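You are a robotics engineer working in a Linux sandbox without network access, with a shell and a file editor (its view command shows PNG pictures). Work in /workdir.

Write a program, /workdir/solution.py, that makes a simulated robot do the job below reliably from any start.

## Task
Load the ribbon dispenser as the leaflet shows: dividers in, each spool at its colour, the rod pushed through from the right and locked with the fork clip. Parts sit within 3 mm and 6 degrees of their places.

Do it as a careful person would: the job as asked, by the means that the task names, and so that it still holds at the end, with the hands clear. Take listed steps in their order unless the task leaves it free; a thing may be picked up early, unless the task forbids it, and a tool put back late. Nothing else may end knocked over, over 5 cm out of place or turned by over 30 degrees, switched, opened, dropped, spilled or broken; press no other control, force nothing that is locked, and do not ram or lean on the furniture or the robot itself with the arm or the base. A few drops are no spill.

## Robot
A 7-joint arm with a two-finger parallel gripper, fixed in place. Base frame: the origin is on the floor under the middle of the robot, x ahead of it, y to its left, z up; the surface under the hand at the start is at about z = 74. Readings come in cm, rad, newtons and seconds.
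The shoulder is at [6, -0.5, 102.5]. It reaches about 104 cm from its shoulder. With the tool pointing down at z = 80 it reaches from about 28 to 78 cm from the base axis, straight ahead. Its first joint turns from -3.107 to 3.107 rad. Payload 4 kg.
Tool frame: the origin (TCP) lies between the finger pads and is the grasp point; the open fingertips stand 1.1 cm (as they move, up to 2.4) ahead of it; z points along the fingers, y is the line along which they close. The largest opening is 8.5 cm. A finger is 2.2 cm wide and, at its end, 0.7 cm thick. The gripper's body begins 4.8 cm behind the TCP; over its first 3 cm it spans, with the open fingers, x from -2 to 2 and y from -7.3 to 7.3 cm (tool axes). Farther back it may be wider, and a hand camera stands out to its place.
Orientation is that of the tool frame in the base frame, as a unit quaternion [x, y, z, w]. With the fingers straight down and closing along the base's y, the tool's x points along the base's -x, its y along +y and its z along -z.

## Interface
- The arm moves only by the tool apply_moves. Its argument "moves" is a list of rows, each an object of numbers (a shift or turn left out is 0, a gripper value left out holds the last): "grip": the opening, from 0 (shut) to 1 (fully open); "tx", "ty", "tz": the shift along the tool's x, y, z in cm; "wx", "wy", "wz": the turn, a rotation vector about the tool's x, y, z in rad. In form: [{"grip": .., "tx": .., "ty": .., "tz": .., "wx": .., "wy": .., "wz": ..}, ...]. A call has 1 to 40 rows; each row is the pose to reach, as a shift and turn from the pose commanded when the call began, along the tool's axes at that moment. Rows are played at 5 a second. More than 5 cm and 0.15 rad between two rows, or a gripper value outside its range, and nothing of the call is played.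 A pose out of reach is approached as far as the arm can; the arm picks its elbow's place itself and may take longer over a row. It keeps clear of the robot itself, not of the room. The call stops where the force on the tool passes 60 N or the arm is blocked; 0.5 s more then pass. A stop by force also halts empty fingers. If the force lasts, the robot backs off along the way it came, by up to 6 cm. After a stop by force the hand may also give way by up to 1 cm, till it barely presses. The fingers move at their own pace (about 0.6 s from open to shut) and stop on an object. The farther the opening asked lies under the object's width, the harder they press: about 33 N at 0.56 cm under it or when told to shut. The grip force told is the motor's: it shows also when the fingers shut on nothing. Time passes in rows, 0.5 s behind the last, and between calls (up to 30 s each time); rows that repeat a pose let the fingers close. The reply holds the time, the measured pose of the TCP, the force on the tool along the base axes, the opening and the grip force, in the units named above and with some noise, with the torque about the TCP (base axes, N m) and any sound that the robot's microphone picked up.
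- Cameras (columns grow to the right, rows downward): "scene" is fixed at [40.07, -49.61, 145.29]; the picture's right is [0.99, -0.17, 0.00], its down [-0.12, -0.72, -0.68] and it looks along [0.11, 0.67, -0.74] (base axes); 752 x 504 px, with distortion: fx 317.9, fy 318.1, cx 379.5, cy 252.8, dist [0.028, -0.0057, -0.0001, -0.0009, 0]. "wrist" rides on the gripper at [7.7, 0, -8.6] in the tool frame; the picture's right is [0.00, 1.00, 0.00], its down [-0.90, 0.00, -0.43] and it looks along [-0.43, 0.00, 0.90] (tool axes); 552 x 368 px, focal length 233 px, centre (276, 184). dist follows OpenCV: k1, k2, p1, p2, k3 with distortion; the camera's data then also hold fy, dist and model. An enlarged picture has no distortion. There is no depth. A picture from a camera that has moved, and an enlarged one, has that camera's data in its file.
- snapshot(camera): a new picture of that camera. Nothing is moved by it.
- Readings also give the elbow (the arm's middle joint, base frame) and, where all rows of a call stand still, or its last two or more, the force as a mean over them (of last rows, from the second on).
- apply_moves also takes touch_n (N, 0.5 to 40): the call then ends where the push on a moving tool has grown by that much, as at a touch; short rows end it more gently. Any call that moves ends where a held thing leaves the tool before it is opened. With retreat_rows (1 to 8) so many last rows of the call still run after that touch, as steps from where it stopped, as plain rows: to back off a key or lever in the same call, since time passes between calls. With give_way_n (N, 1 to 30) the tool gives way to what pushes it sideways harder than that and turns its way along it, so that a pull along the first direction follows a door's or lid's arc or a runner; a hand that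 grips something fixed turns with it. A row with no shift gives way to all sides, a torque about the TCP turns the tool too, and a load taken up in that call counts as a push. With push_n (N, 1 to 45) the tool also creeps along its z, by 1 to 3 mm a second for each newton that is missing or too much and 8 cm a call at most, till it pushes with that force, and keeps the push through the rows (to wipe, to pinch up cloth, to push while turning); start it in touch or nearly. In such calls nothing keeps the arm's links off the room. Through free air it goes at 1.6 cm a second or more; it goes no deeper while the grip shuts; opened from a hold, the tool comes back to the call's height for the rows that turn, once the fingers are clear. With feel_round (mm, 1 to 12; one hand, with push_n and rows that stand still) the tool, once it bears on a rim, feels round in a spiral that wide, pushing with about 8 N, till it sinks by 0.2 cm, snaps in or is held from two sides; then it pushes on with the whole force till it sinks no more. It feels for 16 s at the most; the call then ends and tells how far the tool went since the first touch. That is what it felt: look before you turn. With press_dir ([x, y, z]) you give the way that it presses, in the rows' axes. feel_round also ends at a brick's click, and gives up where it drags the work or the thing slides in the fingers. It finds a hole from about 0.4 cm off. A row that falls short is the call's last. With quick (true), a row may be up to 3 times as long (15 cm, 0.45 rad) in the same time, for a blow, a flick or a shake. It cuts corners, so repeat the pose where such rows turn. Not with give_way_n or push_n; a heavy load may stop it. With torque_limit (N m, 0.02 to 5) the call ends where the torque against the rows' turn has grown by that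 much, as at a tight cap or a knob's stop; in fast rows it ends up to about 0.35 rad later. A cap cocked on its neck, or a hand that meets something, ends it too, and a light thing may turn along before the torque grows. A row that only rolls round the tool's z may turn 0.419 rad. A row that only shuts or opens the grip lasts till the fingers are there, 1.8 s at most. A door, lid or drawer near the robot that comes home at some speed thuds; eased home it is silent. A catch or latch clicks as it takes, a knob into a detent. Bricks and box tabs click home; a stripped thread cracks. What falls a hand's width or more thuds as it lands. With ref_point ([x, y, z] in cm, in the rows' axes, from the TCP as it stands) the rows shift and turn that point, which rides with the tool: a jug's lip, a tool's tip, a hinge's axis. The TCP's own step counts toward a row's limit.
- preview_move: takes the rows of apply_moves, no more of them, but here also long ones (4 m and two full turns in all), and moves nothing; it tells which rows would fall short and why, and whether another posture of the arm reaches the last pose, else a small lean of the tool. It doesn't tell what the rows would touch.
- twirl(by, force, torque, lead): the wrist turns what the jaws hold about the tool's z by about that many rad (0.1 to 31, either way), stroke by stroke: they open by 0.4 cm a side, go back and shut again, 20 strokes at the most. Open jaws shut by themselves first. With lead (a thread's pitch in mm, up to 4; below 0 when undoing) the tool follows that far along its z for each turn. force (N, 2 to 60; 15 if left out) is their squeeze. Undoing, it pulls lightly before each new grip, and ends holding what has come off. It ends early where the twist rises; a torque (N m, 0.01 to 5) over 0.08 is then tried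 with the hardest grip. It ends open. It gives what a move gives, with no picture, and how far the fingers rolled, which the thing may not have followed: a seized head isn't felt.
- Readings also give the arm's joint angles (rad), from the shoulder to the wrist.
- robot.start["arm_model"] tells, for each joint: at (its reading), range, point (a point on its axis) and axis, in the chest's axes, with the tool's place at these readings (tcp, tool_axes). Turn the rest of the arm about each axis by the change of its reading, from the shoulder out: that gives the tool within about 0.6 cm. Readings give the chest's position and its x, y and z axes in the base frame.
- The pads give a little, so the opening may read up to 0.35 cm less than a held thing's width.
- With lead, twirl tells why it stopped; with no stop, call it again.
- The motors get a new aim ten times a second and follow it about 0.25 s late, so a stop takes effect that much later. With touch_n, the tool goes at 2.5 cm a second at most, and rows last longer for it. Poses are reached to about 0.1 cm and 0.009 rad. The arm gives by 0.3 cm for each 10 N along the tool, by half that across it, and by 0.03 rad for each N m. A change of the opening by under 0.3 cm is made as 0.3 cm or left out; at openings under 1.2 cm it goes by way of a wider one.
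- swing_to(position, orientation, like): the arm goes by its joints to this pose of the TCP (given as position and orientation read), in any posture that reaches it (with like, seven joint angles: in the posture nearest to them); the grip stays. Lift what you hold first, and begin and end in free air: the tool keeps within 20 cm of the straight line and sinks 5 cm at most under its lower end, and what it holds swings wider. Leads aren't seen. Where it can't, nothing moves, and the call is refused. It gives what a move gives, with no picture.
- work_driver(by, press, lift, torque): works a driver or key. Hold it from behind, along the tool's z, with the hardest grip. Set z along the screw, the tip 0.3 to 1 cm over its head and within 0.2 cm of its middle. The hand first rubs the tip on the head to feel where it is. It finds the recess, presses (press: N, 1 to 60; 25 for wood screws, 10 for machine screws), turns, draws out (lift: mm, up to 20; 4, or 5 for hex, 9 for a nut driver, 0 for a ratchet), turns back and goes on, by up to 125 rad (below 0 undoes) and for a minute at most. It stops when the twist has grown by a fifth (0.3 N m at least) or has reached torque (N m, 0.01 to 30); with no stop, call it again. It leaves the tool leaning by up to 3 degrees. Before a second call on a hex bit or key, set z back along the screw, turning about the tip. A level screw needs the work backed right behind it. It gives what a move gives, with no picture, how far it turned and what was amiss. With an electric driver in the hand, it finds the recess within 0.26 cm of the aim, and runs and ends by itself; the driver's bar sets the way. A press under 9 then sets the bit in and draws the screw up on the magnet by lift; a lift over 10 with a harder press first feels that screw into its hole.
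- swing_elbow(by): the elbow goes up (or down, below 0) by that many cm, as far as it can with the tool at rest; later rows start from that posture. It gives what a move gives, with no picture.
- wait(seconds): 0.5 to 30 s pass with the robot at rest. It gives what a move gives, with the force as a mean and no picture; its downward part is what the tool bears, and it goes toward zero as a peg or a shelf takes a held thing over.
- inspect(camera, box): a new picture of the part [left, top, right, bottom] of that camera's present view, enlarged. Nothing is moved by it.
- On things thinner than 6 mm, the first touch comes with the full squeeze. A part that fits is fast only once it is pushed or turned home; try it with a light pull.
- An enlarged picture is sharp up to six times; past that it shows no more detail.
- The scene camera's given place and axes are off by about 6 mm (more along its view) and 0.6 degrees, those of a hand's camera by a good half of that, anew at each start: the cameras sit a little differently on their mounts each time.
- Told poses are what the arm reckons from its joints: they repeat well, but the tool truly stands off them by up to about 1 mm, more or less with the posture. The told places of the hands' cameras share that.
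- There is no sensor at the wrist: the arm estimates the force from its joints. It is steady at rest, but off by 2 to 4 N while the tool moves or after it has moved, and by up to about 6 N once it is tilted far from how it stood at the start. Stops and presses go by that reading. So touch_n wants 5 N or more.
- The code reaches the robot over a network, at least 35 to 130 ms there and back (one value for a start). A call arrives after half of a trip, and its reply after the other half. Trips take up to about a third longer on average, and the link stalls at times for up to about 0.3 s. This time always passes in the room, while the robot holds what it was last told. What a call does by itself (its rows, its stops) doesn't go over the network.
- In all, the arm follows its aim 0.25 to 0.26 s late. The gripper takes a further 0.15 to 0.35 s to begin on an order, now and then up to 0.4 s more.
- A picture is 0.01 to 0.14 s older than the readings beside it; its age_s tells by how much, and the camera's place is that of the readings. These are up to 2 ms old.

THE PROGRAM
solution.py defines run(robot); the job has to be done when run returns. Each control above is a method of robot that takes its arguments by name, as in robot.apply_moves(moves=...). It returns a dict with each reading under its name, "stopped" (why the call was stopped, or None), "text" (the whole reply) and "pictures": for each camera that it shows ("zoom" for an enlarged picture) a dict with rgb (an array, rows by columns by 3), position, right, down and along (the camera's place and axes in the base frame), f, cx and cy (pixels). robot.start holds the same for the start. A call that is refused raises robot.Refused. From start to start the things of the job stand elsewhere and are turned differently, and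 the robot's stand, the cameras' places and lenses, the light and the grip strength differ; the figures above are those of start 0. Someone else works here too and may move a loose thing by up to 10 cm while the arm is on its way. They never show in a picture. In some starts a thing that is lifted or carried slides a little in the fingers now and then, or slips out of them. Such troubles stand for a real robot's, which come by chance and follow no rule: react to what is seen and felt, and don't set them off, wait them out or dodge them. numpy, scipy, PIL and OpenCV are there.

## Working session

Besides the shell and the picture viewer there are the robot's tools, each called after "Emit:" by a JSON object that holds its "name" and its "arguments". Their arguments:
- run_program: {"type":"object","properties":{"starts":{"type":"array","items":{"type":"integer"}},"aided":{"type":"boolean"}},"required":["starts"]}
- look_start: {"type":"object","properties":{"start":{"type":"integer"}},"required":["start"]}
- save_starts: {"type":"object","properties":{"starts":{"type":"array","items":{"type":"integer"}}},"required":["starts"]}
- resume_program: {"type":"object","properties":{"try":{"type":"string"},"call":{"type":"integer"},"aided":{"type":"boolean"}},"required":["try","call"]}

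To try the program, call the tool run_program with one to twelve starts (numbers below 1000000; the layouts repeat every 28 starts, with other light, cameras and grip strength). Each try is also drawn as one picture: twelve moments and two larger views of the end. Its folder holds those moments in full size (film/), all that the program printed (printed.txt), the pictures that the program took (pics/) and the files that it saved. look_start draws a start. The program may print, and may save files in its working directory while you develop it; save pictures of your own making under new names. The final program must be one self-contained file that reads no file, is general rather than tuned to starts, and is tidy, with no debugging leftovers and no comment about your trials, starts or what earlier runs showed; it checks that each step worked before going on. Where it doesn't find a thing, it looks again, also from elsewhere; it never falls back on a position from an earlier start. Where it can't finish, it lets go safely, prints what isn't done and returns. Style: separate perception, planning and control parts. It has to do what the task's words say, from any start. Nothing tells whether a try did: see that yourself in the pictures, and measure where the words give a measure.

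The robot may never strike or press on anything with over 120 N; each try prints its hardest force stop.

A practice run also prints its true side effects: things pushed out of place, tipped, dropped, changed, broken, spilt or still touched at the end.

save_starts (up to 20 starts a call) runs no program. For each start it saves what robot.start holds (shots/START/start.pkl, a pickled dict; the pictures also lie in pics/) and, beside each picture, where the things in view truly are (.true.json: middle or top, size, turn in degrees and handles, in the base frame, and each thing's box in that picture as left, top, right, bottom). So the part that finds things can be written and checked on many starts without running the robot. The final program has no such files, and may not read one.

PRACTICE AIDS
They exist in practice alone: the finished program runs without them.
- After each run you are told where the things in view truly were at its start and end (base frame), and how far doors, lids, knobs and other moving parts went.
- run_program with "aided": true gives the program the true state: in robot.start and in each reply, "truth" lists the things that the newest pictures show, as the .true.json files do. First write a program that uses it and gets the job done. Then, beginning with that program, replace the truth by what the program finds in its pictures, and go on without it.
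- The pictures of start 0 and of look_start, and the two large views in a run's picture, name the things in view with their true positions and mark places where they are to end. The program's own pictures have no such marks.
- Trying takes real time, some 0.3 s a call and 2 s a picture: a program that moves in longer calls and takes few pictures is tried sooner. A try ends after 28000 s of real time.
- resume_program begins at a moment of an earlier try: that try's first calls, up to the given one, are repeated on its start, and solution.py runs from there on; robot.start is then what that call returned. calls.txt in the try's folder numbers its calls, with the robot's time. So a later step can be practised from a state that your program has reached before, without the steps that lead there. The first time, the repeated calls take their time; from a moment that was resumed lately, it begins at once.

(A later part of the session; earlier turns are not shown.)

```bash
cd /workdir && wc -l src/* && cat src/j_job.py
```

```text
    19 src/0_head.py
   196 src/a_geometry.py
   175 src/b_shapes.py
   140 src/c_views.py
   166 src/d_fit.py
   327 src/e_find.py
   156 src/f_scene.py
   426 src/g_plan.py
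   106 src/h_arm.py
   210 src/i_look.py
   242 src/j_job.py
  2163 total


# --------------------------------------------------------------------------
# Control: the job
# --------------------------------------------------------------------------

MOST_STEPS = 90
FEEL = 7  # N, a touch that the arm tells well from its own friction
LIGHT = 5  # N, the lightest touch that it tells at all
OVERSHOOT = 0.8  # how far beyond a seat the hand aims, to end on a touch


class Loader:
    """Takes one part after the other to its seat in the dispenser."""

    def __init__(self, robot):
        self.arm, self.scene = Arm(robot), Scene()
        self.camera = Camera(robot, self.arm)
        self.lookout = Lookout(self.camera, self.arm, self.scene)
        self.to_review = [self.scene.all_of(kind) for kind in ("divider", "spool")]
        self.grasp, self.misses, self.pressed, self.in_doubt = None, 0, False, True

    def step(self):
        """Do the next thing that the job needs. After a setback, that is to look the bench over."""
        scene = self.scene
        try:
            if self.in_doubt:
                self.check_hand()
                self.lookout.take_stock()
            elif scene.in_hand is not None:
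                self.put(scene.in_hand)
            elif self.to_review and scene.are_home(self.to_review[0]):
                self.lookout.review(self.to_review.pop(0))
            elif due_parts(scene) == [scene.clip] and clip_entered(scene) and not self.pressed:
                self.press_clip()
            else:
                self.pick(next_part(scene))
            self.in_doubt = False
        except Setback as setback:
            print(f"Looking again: {setback}.")
            self.in_doubt = True

    def finish(self):
        """Set down what the hand still holds, and take the hand clear of the bench."""
        arm, scene = self.arm, self.scene
        self.check_hand()
        if scene.in_hand is not None:
            self.set_down(plan_put(scene, scene.in_hand, self.grasp, np.inf))
            scene.in_hand = None
            arm.grip(release_opening(self.grasp))
        arm.rise(scene.floor)
        arm.glide(raised(arm.aim, max(scene.floor + 10 - lowest(arm.aim), 0)))

    def check_hand(self):
        """Notice a part that has left the fingers, and open them if they are empty."""
        if self.scene.in_hand is not None and self.arm.width < self.grasp.width - 0.3:
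            self.scene.lose(self.scene.in_hand, self.arm.pose[:3, 3])
            self.scene.in_hand = None
        if self.scene.in_hand is None:
            self.arm.load = None
            self.arm.rise(self.scene.floor)
            self.arm.grip(OPEN)

    # Taking a part

    def pick(self, part):
        arm, scene = self.arm, self.scene
        views = self.lookout.size_up(part)
        plan = plan_part(scene, part)
        if plan is None:
            raise Setback(f"the {part.name} cannot be reached")
        grasp, tool = plan.grasp, inv(part.pose) @ plan.pick
        arm.travel(raised(plan.pick, 4.5), scene.floor, grasp.opening)
        views.append(self.camera.close_up(surround(part, 1.5)))
        self.lookout.measure(part, views, leeway(0.3, 0.3, 0.2, 0, 0, 2), shift(*part.middle))
        tool, threaded = part.pose @ tool, part is scene.rod and rod_entered(scene)
        arm.glide(arm.steer(tool), touch=FEEL)
        if (arm.pose - tool)[2, 3] > 0.7:
            raise Setback(f"the fingers met something over the {part.name}")
        arm.grip(0)
        if abs(arm.width - grasp.width) > 0.3:
            arm.grip(grasp.opening)
            raise Setback(f"the fingers missed the {part.name}")
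        part.pose, scene.in_hand, self.misses, self.pressed = None, part, 0, False
        self.hold(inv(grasp.tool), grasp)
        if threaded:
            return self.insert(part, rod_target_like(scene, tool @ inv(grasp.tool)))
        arm.rise(scene.floor)
        self.look_at_held()

    def hold(self, held, grasp):
        self.grasp = replace(grasp, tool=inv(held))
        self.arm.load = place(held, self.scene.in_hand.shape.corners)

    def look_at_held(self, *more_views):
        part, held = self.scene.in_hand, inv(self.grasp.tool)
        view = self.camera.close_up(surround(replace(part, pose=self.arm.pose @ held), 1.5))
        self.hold(self.lookout.measure_held(part, held, [*more_views, view]), self.grasp)
        return view

    # Putting a part in its place

    def put(self, part):
        target = plan_put(self.scene, part, self.grasp, self.misses)
        self.misses += 1
        if target.fixture is None:
            self.set_down(target)
            self.let_go(part, target)
        else:
            self.arm.travel(self.tool_for(target, target.standoff), self.scene.floor)
            self.insert(part, self.line_up(part, target))

    def tool_for(self, target, short=0.0):
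        """The tool pose that has the held part so far short of a target."""
        return moved(target.pose, target.way * short) @ self.grasp.tool

    def short_of(self, target):
        """How far the held part is from its target, along the way by which it enters."""
        return (self.arm.pose - self.tool_for(target))[:3, 3] @ target.way

    def go_along(self, target, short, aside=np.zeros(3), step=4.5, touch=FEEL):
        """Take the held part by touch to so far short of its target."""
        return self.arm.glide(self.arm.steer(moved(self.tool_for(target, short), aside)), step=step, touch=touch)

    def set_down(self, target):
        """Lower the held part till it touches the table."""
        arm, tool = self.arm, self.tool_for(target)
        arm.travel(raised(tool, self.scene.floor - lowest(tool, arm.load)), self.scene.floor)
        if self.go_along(target, target.standoff) == "done":
            self.go_along(target, -OVERSHOOT, step=0.4)

    def line_up(self, part, target):
        """Measure the held part and its fixture in the same pictures. Returns the target as they show it."""
        wide = self.camera.close_up(surround(target.fixture, 1.0))
        close = self.look_at_held(wide)
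        held = (part.shape, self.arm.pose @ inv(self.grasp.tool))
        slack = END_ON if part is self.scene.rod else NEAR_BY
        change = self.lookout.measure_fixture(target.fixture, [wide, close], slack, [held])
        return replace(target, pose=change @ target.pose, way=change[:3, :3] @ target.way)

    def insert(self, part, target):
        """Let go of a part that goes in, or that will not come out again; keep any other for a new try."""
        enter, back_out = {"divider": (self.lower_divider, self.lift_out), "spool": (self.lower_spool, self.lift_out),
                           "rod": (self.push_rod, self.draw_rod_out), "clip": (self.slide_clip, self.lift_out)}[part.kind]
        if enter(target) or not back_out(target):
            self.let_go(part, target)

    def slide_in(self, target, tolerance, sideways, step, overshoot=OVERSHOOT, headway=0.3):
        """Go along the way to a target; where the part catches, lift it off and try a little aside."""
        arm, way = self.arm, target.way
        end, left = arm.steer(self.tool_for(target, -overshoot)), np.inf
        offsets, offset = iter(sideways), np.zeros(3)
        while offset is not None:
            arm.glide(moved(end, offset), step=step, touch=FEEL)
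            before, left = left, self.short_of(target)
            if left < tolerance:
                return True
            if left > before - headway:
                back, offset = moved(arm.aim, 0.4 * way), next(offsets, None)
                if offset is not None:
                    arm.glide(back, moved(end, offset + way * ((back - end)[:3, 3] @ way)))
        return False

    def lower(self, target, start, tolerance, step):
        across, along = target.pose[:3, 0], target.pose[:3, 1]
        self.go_along(target, start)
        return self.slide_in(target, tolerance, [along * y for y in (0.15, -0.15, 0.3, -0.3)]
                             + [across * x for x in (0.3, -0.3)], step)

    def lower_divider(self, target):
        """A divider, seen edge on, may have slid in the fingers unnoticed; so in its rest any stop will do."""
        depth = SIDE_TOP - FLOOR_Z if target.is_final else RACK_TOP - REST_FLOOR
        return self.lower(target, depth + 0.9, depth - 0.4, 0.12) or not target.is_final

    def lower_spool(self, target):
        return self.lower(target, target.standoff - 0.9, 0.8, 0.25)

    def push_rod(self, target):
        """Ease the tip into the first hole, then push on; the dispenser is too light for groping at its wall."""
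        self.go_along(target, min(self.short_of(target), ROD_LENGTH + 0.5))
        self.go_along(target, min(self.short_of(target), ROD_LENGTH - 2), step=0.2)
        return (self.short_of(target) < ROD_LENGTH - 1.3
                and self.slide_in(target, 0.3, [0.2 * EZ, -0.2 * EZ], 0.4, overshoot=0.5, headway=0.7))

    def slide_clip(self, target):
        """Bring the prongs against the end wall, which sets the clip upright in the fingers, and slide them down it."""
        outward, depth = target.fixture.pose[:3, 1], GUIDE_TOP - FLOOR_Z
        self.go_along(target, target.standoff, 1.7 * outward)
        self.go_along(target, depth + 0.7, 1.7 * outward)
        self.go_along(target, depth + 0.7, 0.1 * outward, step=0.15, touch=LIGHT)
        self.arm.glide(raised(self.arm.aim, -self.short_of(target) - OVERSHOOT), step=0.3, touch=12)
        return self.short_of(target) < depth - 0.5

    def lift_out(self, target):
        return self.go_along(target, target.standoff, step=1.5, touch=None) == "done"

    def draw_rod_out(self, target):
        """The rod's groove may hook the dispenser: pull by touch, and see that the dispenser has stayed."""
        across = self.scene.dispenser.pose[:3, 0]
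        for aside in [0 * EZ] + 2 * [far * way for far in (0.15, 0.3) for way in (EZ, -EZ, across, -across)]:
            self.go_along(target, self.short_of(target) - 0.2, aside, touch=None)
            if self.go_along(target, target.standoff, aside, step=0.3, touch=LIGHT) == "done":
                break
        self.go_along(target, self.short_of(target), touch=None)
        view = self.camera.close_up(surround(target.fixture, 1.0))
        return self.short_of(target) > ROD_LENGTH and self.lookout.sees(target.fixture, [view], END_ON)

    def let_go(self, part, target):
        """Open the fingers, take them off, and see that the part has stayed."""
        arm, scene = self.arm, self.scene
        tool, part.pose, scene.in_hand = arm.pose, target.pose, None
        if target.is_final and part.kind in ("rod", "clip"):  # these do not drop the rest of the way
            part.pose = moved(scene.homes(part)[0], target.way * max(self.short_of(target), 0))
        arm.grip(release_opening(self.grasp))
        arm.rise(scene.floor)
        self.lookout.check(part, target.fixture, tool)
        if target.is_final and not scene.is_home(part) and not (part is scene.clip and clip_entered(scene)):
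            raise Setback(f"the {part.name} is not in its seat")

    def press_clip(self):
        """Push the clip home with the fingertips on its head."""
        arm, clip = self.arm, self.scene.clip
        tool, self.pressed = plan_press(self.scene), True
        arm.travel(raised(tool, 1.0), self.scene.floor, 0)
        arm.glide(arm.steer(tool), step=0.3, touch=FEEL)
        arm.glide(raised(arm.aim, -clip_entered(self.scene) - 3), step=0.3, touch=35)
        clip.pose = raised(clip.pose, (arm.pose - tool)[2, 3])
        arm.rise(self.scene.floor)
        self.lookout.check(clip, self.scene.dispenser, tool)


def run(robot):
    loader = Loader(robot)
    for _ in range(MOST_STEPS):
        if not loader.scene.are_home(loader.scene.parts):
            loader.step()
    try:
        loader.finish()
    except Setback as setback:
        print(f"While leaving the bench: {setback}.")
    left = [part.name for part in loader.scene.parts if not loader.scene.is_home(part)]
    print("Not in place: " + ", ".join(left) + "." if left else "The dispenser is loaded and locked.")
```

```bash
cd /workdir && cat src/i_look.py src/h_arm.py
```

```text
# --------------------------------------------------------------------------
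# Control: looking about the bench
# --------------------------------------------------------------------------

SEARCH_FLOOR = TABLE_Z + 14  # over things that are not known yet


class Camera:
    """The camera on the hand."""

    def __init__(self, robot, arm):
        self.robot, self.arm = robot, arm
        self.mount, self.gains, self.whole = CAMERA_MOUNT, None, None

    def _view(self, picture):
        if self.gains is None:
            self.gains = wood_gains(picture["rgb"])
        return View((picture["rgb"] * self.gains / 255).astype(np.float32), picture["f"],
                    (picture["cx"] - 0.5, picture["cy"] - 0.5), self.arm.pose, self.arm.width, self.mount)

    def snapshot(self):
        self.whole = self._view(self.robot.snapshot(camera="wrist")["pictures"]["wrist"])
        return self.whole

    def close_up(self, points):
        """The part of the camera's view that shows these points, enlarged."""
        whole = self.whole
        whole = View(whole.image, whole.focal, whole.centre, self.arm.pose, self.arm.width, self.mount)
        pixels = np.clip(whole.project(points), 0, whole.size)
        low, high = pixels.min(0), pixels.max(0)
        share = max(*(high - low) / whole.size, whole.pixels_per_cm(points.mean(0)) / FINEST_SCALE, 0.2)
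        if share > 0.9:
            return self.snapshot()
        half = share * whole.size / 2
        middle = np.clip((low + high) / 2, half, whole.size - half)
        zoom = self.robot.inspect(camera="wrist", box=np.r_[middle - half, middle + half].tolist())
        return self._view(zoom["pictures"]["zoom"])


class Lookout:
    """Takes the camera to where it sees best, and keeps the scene up to date."""

    def __init__(self, camera, arm, scene):
        self.camera, self.arm, self.scene = camera, arm, scene
        self.overlooks = cycle(overlooks())
        self.searched = defaultdict(list)  # by tone, the places looked at in vain
        self.side = -1  # changes with each fresh start, so that a glare does not blind it twice

    def look_from(self, tool, points):
        self.arm.travel(tool, self.scene.floor)
        return self.camera.close_up(points)

    def look_from_both_sides(self, points):
        floor = max(self.scene.floor, SEARCH_FLOOR)
        return [self.look_from(vantage(points.mean(0), 22, floor, self.arm.load, aside=aside), points)
                for aside in (-7.5, 7.5)]

    def overlook(self):
        if self.camera.whole is None:
            self.arm.swing(next(self.overlooks))
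        else:
            self.arm.travel(next(self.overlooks), self.scene.floor)
        return self.camera.snapshot()

    def take_stock(self):
        """Find everything anew, apart from the part in the hand and those in their seats."""
        scene = self.scene
        for part in scene.parts:
            if not scene.is_home(part):
                part.pose = None
        self.side = -self.side
        overviews = [self.overlook(), self.overlook()]
        self.find_fixtures(overviews)
        close_views = [self.look_over(fixture) for fixture in scene.fixtures if fixture.pose is not None]
        for part in scene.missing():
            self.find_stray(part, [overviews, *close_views])
        scene.bare_spots = bare_table(overviews, scene.on_bench)

    def find_fixtures(self, views):
        scene = self.scene
        if scene.leaflet.pose is None:
            scene.leaflet.shape = find_backdrop(views[0])
            scene.leaflet.pose = None if scene.leaflet.shape is None else np.eye(4)
        placed = [] if scene.leaflet.pose is None else [(scene.leaflet.shape, scene.leaflet.pose)]
        for fixture in scene.fixtures:
            fit = find_fixture(fixture.shape, views, placed, scene.on_bench)
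            if fit.edges > LEAST_EDGES:
                placed.append((fixture.shape, fit.pose))
                scene.move(fixture, facing_like(fit.pose, fixture.pose))
            elif fixture is scene.dispenser:
                raise Setback("the dispenser was not found")
            else:
                fixture.pose = None

    def calibrate(self):
        """Measure where the camera sits on the hand, which way the dispenser faces, and its dots. Returns the views."""
        scene, dispenser, camera = self.scene, self.scene.dispenser, self.camera
        others, points = scene.placed(dispenser), surround(dispenser, 1.5)
        views = [self.look_from(tool, points) for tool in ring_of_vantages(dispenser.middle, scene.floor)]
        views += self.look_from_both_sides(points)
        fits = [fit_shape(DISPENSER, dispenser.pose @ turn(EZ, a), views, ON_TABLE, others) for a in (0, 180)]
        rough = max(fits, key=lambda fit: dots_shown(views, fit.pose)).pose
        mount, T = calibrate_mount(*calibrate_mount(camera.mount, rough, views, others), views, others)
        colours = bay_colours(views, T)
        if judge(DISPENSER, T, views, others).edges < 0.5 or colours is None:
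            dispenser.pose = None
            raise Setback("the dispenser could not be measured")
        camera.mount, dispenser.pose, scene.bay_colours = mount, T, colours
        return views

    def look_over(self, fixture):
        """Measure a fixture from close by, and find the missing parts that sit in it. Returns the views."""
        scene = self.scene
        if fixture is scene.dispenser and scene.bay_colours is None:
            return self.calibrate()
        views = self.look_from_both_sides(surround(fixture, 2.5))
        for _ in range(2):
            fit = fit_shape(fixture.shape, fixture.pose, views, ON_TABLE, scene.placed(fixture))
            scene.move(fixture, on_table(fit.pose))
            for part in scene.missing():
                found = find_seated(part, scene.seats(fixture, part), views, scene.placed())
                if is_convincing(part, found):
                    part.pose = found.pose
        if fit.edges < LEAST_EDGES:
            if fixture is scene.dispenser:
                raise Setback("the dispenser is not where it was")
            fixture.pose = None
        return views

    def review(self, parts):
        """Find the parts of a finished step anew in the dispenser, before the next step hides them."""
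        for part in parts:
            self.scene.lose(part, part.middle)
        self.look_over(self.scene.dispenser)

    def find_stray(self, part, view_sets):
        """Look closely at the patches of a part's tone that nothing known explains."""
        scene, placed, searched = self.scene, self.scene.placed(), self.searched[part.tone]
        patches = [patch for views in view_sets for patch in sightings(views, part.tone, placed)
                   if scene.on_bench(patch[0])]
        reach, best = 2 * part.shape.radius if part.kind == "rod" else part.shape.radius + 3, 0
        for _ in patches[:3]:
            near = likeliest(patches, scene.last_seen.get(part.name, scene.dispenser.middle), searched)
            views = self.look_from_both_sides(near + reach * np.r_[np.eye(3)[:2], -np.eye(3)[:2]])
            for group in attitudes(part.kind):
                fit = find_loose(part.shape, part.tone, group, views, near, placed)
                if is_convincing(part, fit) and fit.quality > best and -0.9 < clearance(part.shape, fit.pose, placed) < 0.5:
                    part.pose, best = grounded(part, fit.pose, views, placed), fit.quality
                    scene.last_seen[part.name] = near
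                    if is_convincing(part, fit, 1.3):
                        return
            searched.append(near)

    def measure(self, part, views, slack, frame=None):
        """Take a part's pose from new views, the last of which has to show it still there."""
        others = self.scene.placed(part)
        fit = fit_shape(part.shape, part.pose, views, slack, others, frame)
        last = fit_shape(part.shape, fit.pose, views[-1:], leeway(0.15, 0.15, 0.15, 0, 0, 0), others)
        if not is_convincing(part, fit) or not is_convincing(part, last, 0.65):
            self.searched[part.tone].append(part.middle)
            self.scene.lose(part, part.middle)
            raise Setback(f"the {part.name} is not where it should be")
        part.pose = grounded(part, fit.pose, views, others)

    def size_up(self, part):
        """Measure a part from both sides, before its grasp is chosen. Returns the views."""
        views = [self.look_from(vantage(part.middle, 17, self.scene.floor, aside=aside * self.side), surround(part, 1.5))
                 for aside in (-5, 6)]
        self.measure(part, views, slack_of(part, 0.8, 8))
        return views

    def check(self, part, fixture, tool):
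        """Look at a part that the hand has just left at this tool pose, and at what it sits in."""
        scene, T = self.scene, part.pose
        if part is scene.rod and fixture is scene.dispenser:
            views = self.look_from_both_sides(surround(fixture, 2.5))
        else:
            aside = vantage(place(tool, (0, 0, 2)), 17, scene.floor, like=tool, aside=5 * self.side)
            views = [self.look_from(aside, surround(part, 1.5))]
        if fixture is not None:
            part.pose = self.measure_fixture(fixture, views, NEAR_BY) @ T
        self.measure(part, views, SLACK_IN_SEAT[part.kind] if fixture is scene.dispenser else slack_of(part, 0.6, 8))

    def measure_held(self, part, held, views):
        """Where a part sits in the tool's frame; as a rule the pads leave it free only in their plane."""
        tool = views[-1].tool
        pivot = tool @ shift(z=finger_reach(self.arm.width) - 0.8)
        edge_on = self.arm.width < 0.7
        fit = fit_shape(part.shape, tool @ held, views, EDGE_ON if edge_on else SLACK_IN_HAND[part.kind], frame=pivot)
        if fit.edges < 0.5 and not edge_on:
            askew = fit_shape(part.shape, fit.pose, views, SLACK_IN_HAND[part.kind] + ASKEW, frame=pivot)
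            fit = askew if askew.edges > fit.edges + 0.1 else fit
        if part.kind == "rod":
            fit = fit_held_rod(fit.pose, views, pivot)
        if not is_convincing(part, fit):
            raise Setback(f"the {part.name} does not sit in the fingers as it should")
        return inv(tool) @ fit.pose

    def sees(self, fixture, views, slack):
        """Do the views show a fixture about where it was?"""
        return fit_shape(fixture.shape, fixture.pose, views, slack, self.scene.placed(fixture)).edges > LEAST_EDGES

    def measure_fixture(self, fixture, views, slack, hiders=()):
        """Take a fixture's pose from new views. Returns how it has changed."""
        fit = fit_shape(fixture.shape, fixture.pose, views, slack, [*self.scene.placed(fixture), *hiders])
        if fit.edges < LEAST_EDGES:
            raise Setback(f"the {fixture.name} is not where it was")
        return self.scene.move(fixture, fit.pose)


# --------------------------------------------------------------------------
# Control: the arm and its fingers
# --------------------------------------------------------------------------

class Arm:
    """Moves the tool through poses of the base frame and keeps track of the commanded one."""

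    def __init__(self, robot):
        self.robot = robot
        self.reading = robot.start
        self.aim = self.pose
        self.load = None  # points of the held part, in the tool's frame

    @property
    def pose(self):
        return pose(Rotation.from_quat(self.reading["orientation"]).as_matrix(), self.reading["position"])

    @property
    def width(self):
        return self.reading["width"]

    def _call(self, control, **arguments):
        try:
            self.reading = control(**arguments)
        except self.robot.Refused as refusal:
            raise Setback(f"the robot refused: {refusal}") from refusal

    def _rows(self, poses, step):
        rows, last = [], self.aim
        for T in poses:
            change = difference(inv(last) @ T)
            count = 1 + int(max(np.linalg.norm(change[:3]) / step, np.linalg.norm(change[3:]) / 0.145))
            if np.abs(change).max() > 1e-4:
                rows += [last @ nudge(change * k / count) for k in range(1, count + 1)]
            last = T
        return rows

    def glide(self, *poses, opening=None, step=4.5, touch=None):
        """Go through the poses in straight lines. Returns "done", "touch" or "short"."""
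        rows = self._rows(poses, step) + [poses[-1]]
        grip = {} if opening is None else {"grip": float(min(opening / OPEN, 1))}
        guard = {} if touch is None else {"touch_n": touch}
        for first in range(0, len(rows), 40):
            batch, start = rows[first:first + 40], self.aim
            moves = [dict(zip(("tx", "ty", "tz", "wx", "wy", "wz"), map(float, difference(inv(start) @ T))), **grip)
                     for T in batch]
            self._call(self.robot.apply_moves, moves=moves, **guard)
            stopped = self.reading["stopped"] or ""
            if "as much as was asked" in stopped:
                self.aim = self._reached([start] + batch, stopped)
                return "touch"
            if stopped or "out of reach" in self.reading["text"]:
                self.aim = self.pose
                if "left the tool" in stopped:
                    self.load = None
                    raise Setback("the part slipped out of the fingers")
                return "short"
            self.aim = batch[-1]
        return "done"

    def _reached(self, line, stopped):
        """After a touch the commanded pose lies on the rows' line, as far along as the tool got."""
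        row = int(re.search(r"row (\d+)", stopped).group(1))
        poses = [a @ nudge(difference(inv(a) @ b) * s)
                 for a, b in list(zip(line, line[1:]))[max(row - 5, 0):row] for s in np.linspace(0, 1, 21)]
        return min(poses, key=lambda T: np.linalg.norm((T - self.pose)[:3, 3]))

    def grip(self, opening):
        """Open or shut the fingers where the tool stands."""
        if opening > self.width:
            self.load = None
        self.glide(self.aim, opening=opening)

    def swing(self, goal):
        """Go by the joints to the upright-elbow posture of a pose."""
        angles, _ = posture(goal)
        if angles is None:
            raise Setback("a pose is out of reach")
        self._call(self.robot.swing_to, position=goal[:3, 3].tolist(), like=angles.tolist(),
                   orientation=Rotation.from_matrix(goal[:3, :3]).as_quat().tolist())
        arrived = np.linalg.norm((self.pose - goal)[:3, 3]) < 0.5
        self.aim = goal if arrived else self.pose

    def steer(self, goal):
        """The pose to command so that the tool, which friction holds a little off its aim, gets to the goal."""
        return pose(goal[:3, :3] @ self.pose[:3, :3].T @ self.aim[:3, :3], goal[:3, 3] + (self.aim - self.pose)[:3, 3])

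    def rise(self, floor):
        """Go straight up, gently at first, till the hand and its load are above the floor."""
        height = floor - lowest(self.aim, self.load)
        if height > 0.1:
            self.glide(raised(self.aim, min(height, 1)), raised(self.aim, height), step=1.5)

    def travel(self, goal, floor, opening=None):
        """Go over everything lower than the floor to a pose; under the floor, go by touch."""
        *over, _ = route(self.aim, goal, floor, self.load)
        if self.glide(*over, opening=opening) != "done":
            self.rise(floor + 9)
            self.swing(raised(goal, max(floor + 9 - lowest(goal, self.load), 0)))
            if self.glide(over[-1], opening=opening) != "done":
                raise Setback("the arm did not get there")
        self.aim = moved(self.aim, 0.3 * (self.pose - self.aim)[:3, 3])
        if over[-1][2, 3] > goal[2, 3] and self.glide(goal, touch=9) != "done":
            raise Setback("the hand met something on its way down")
```

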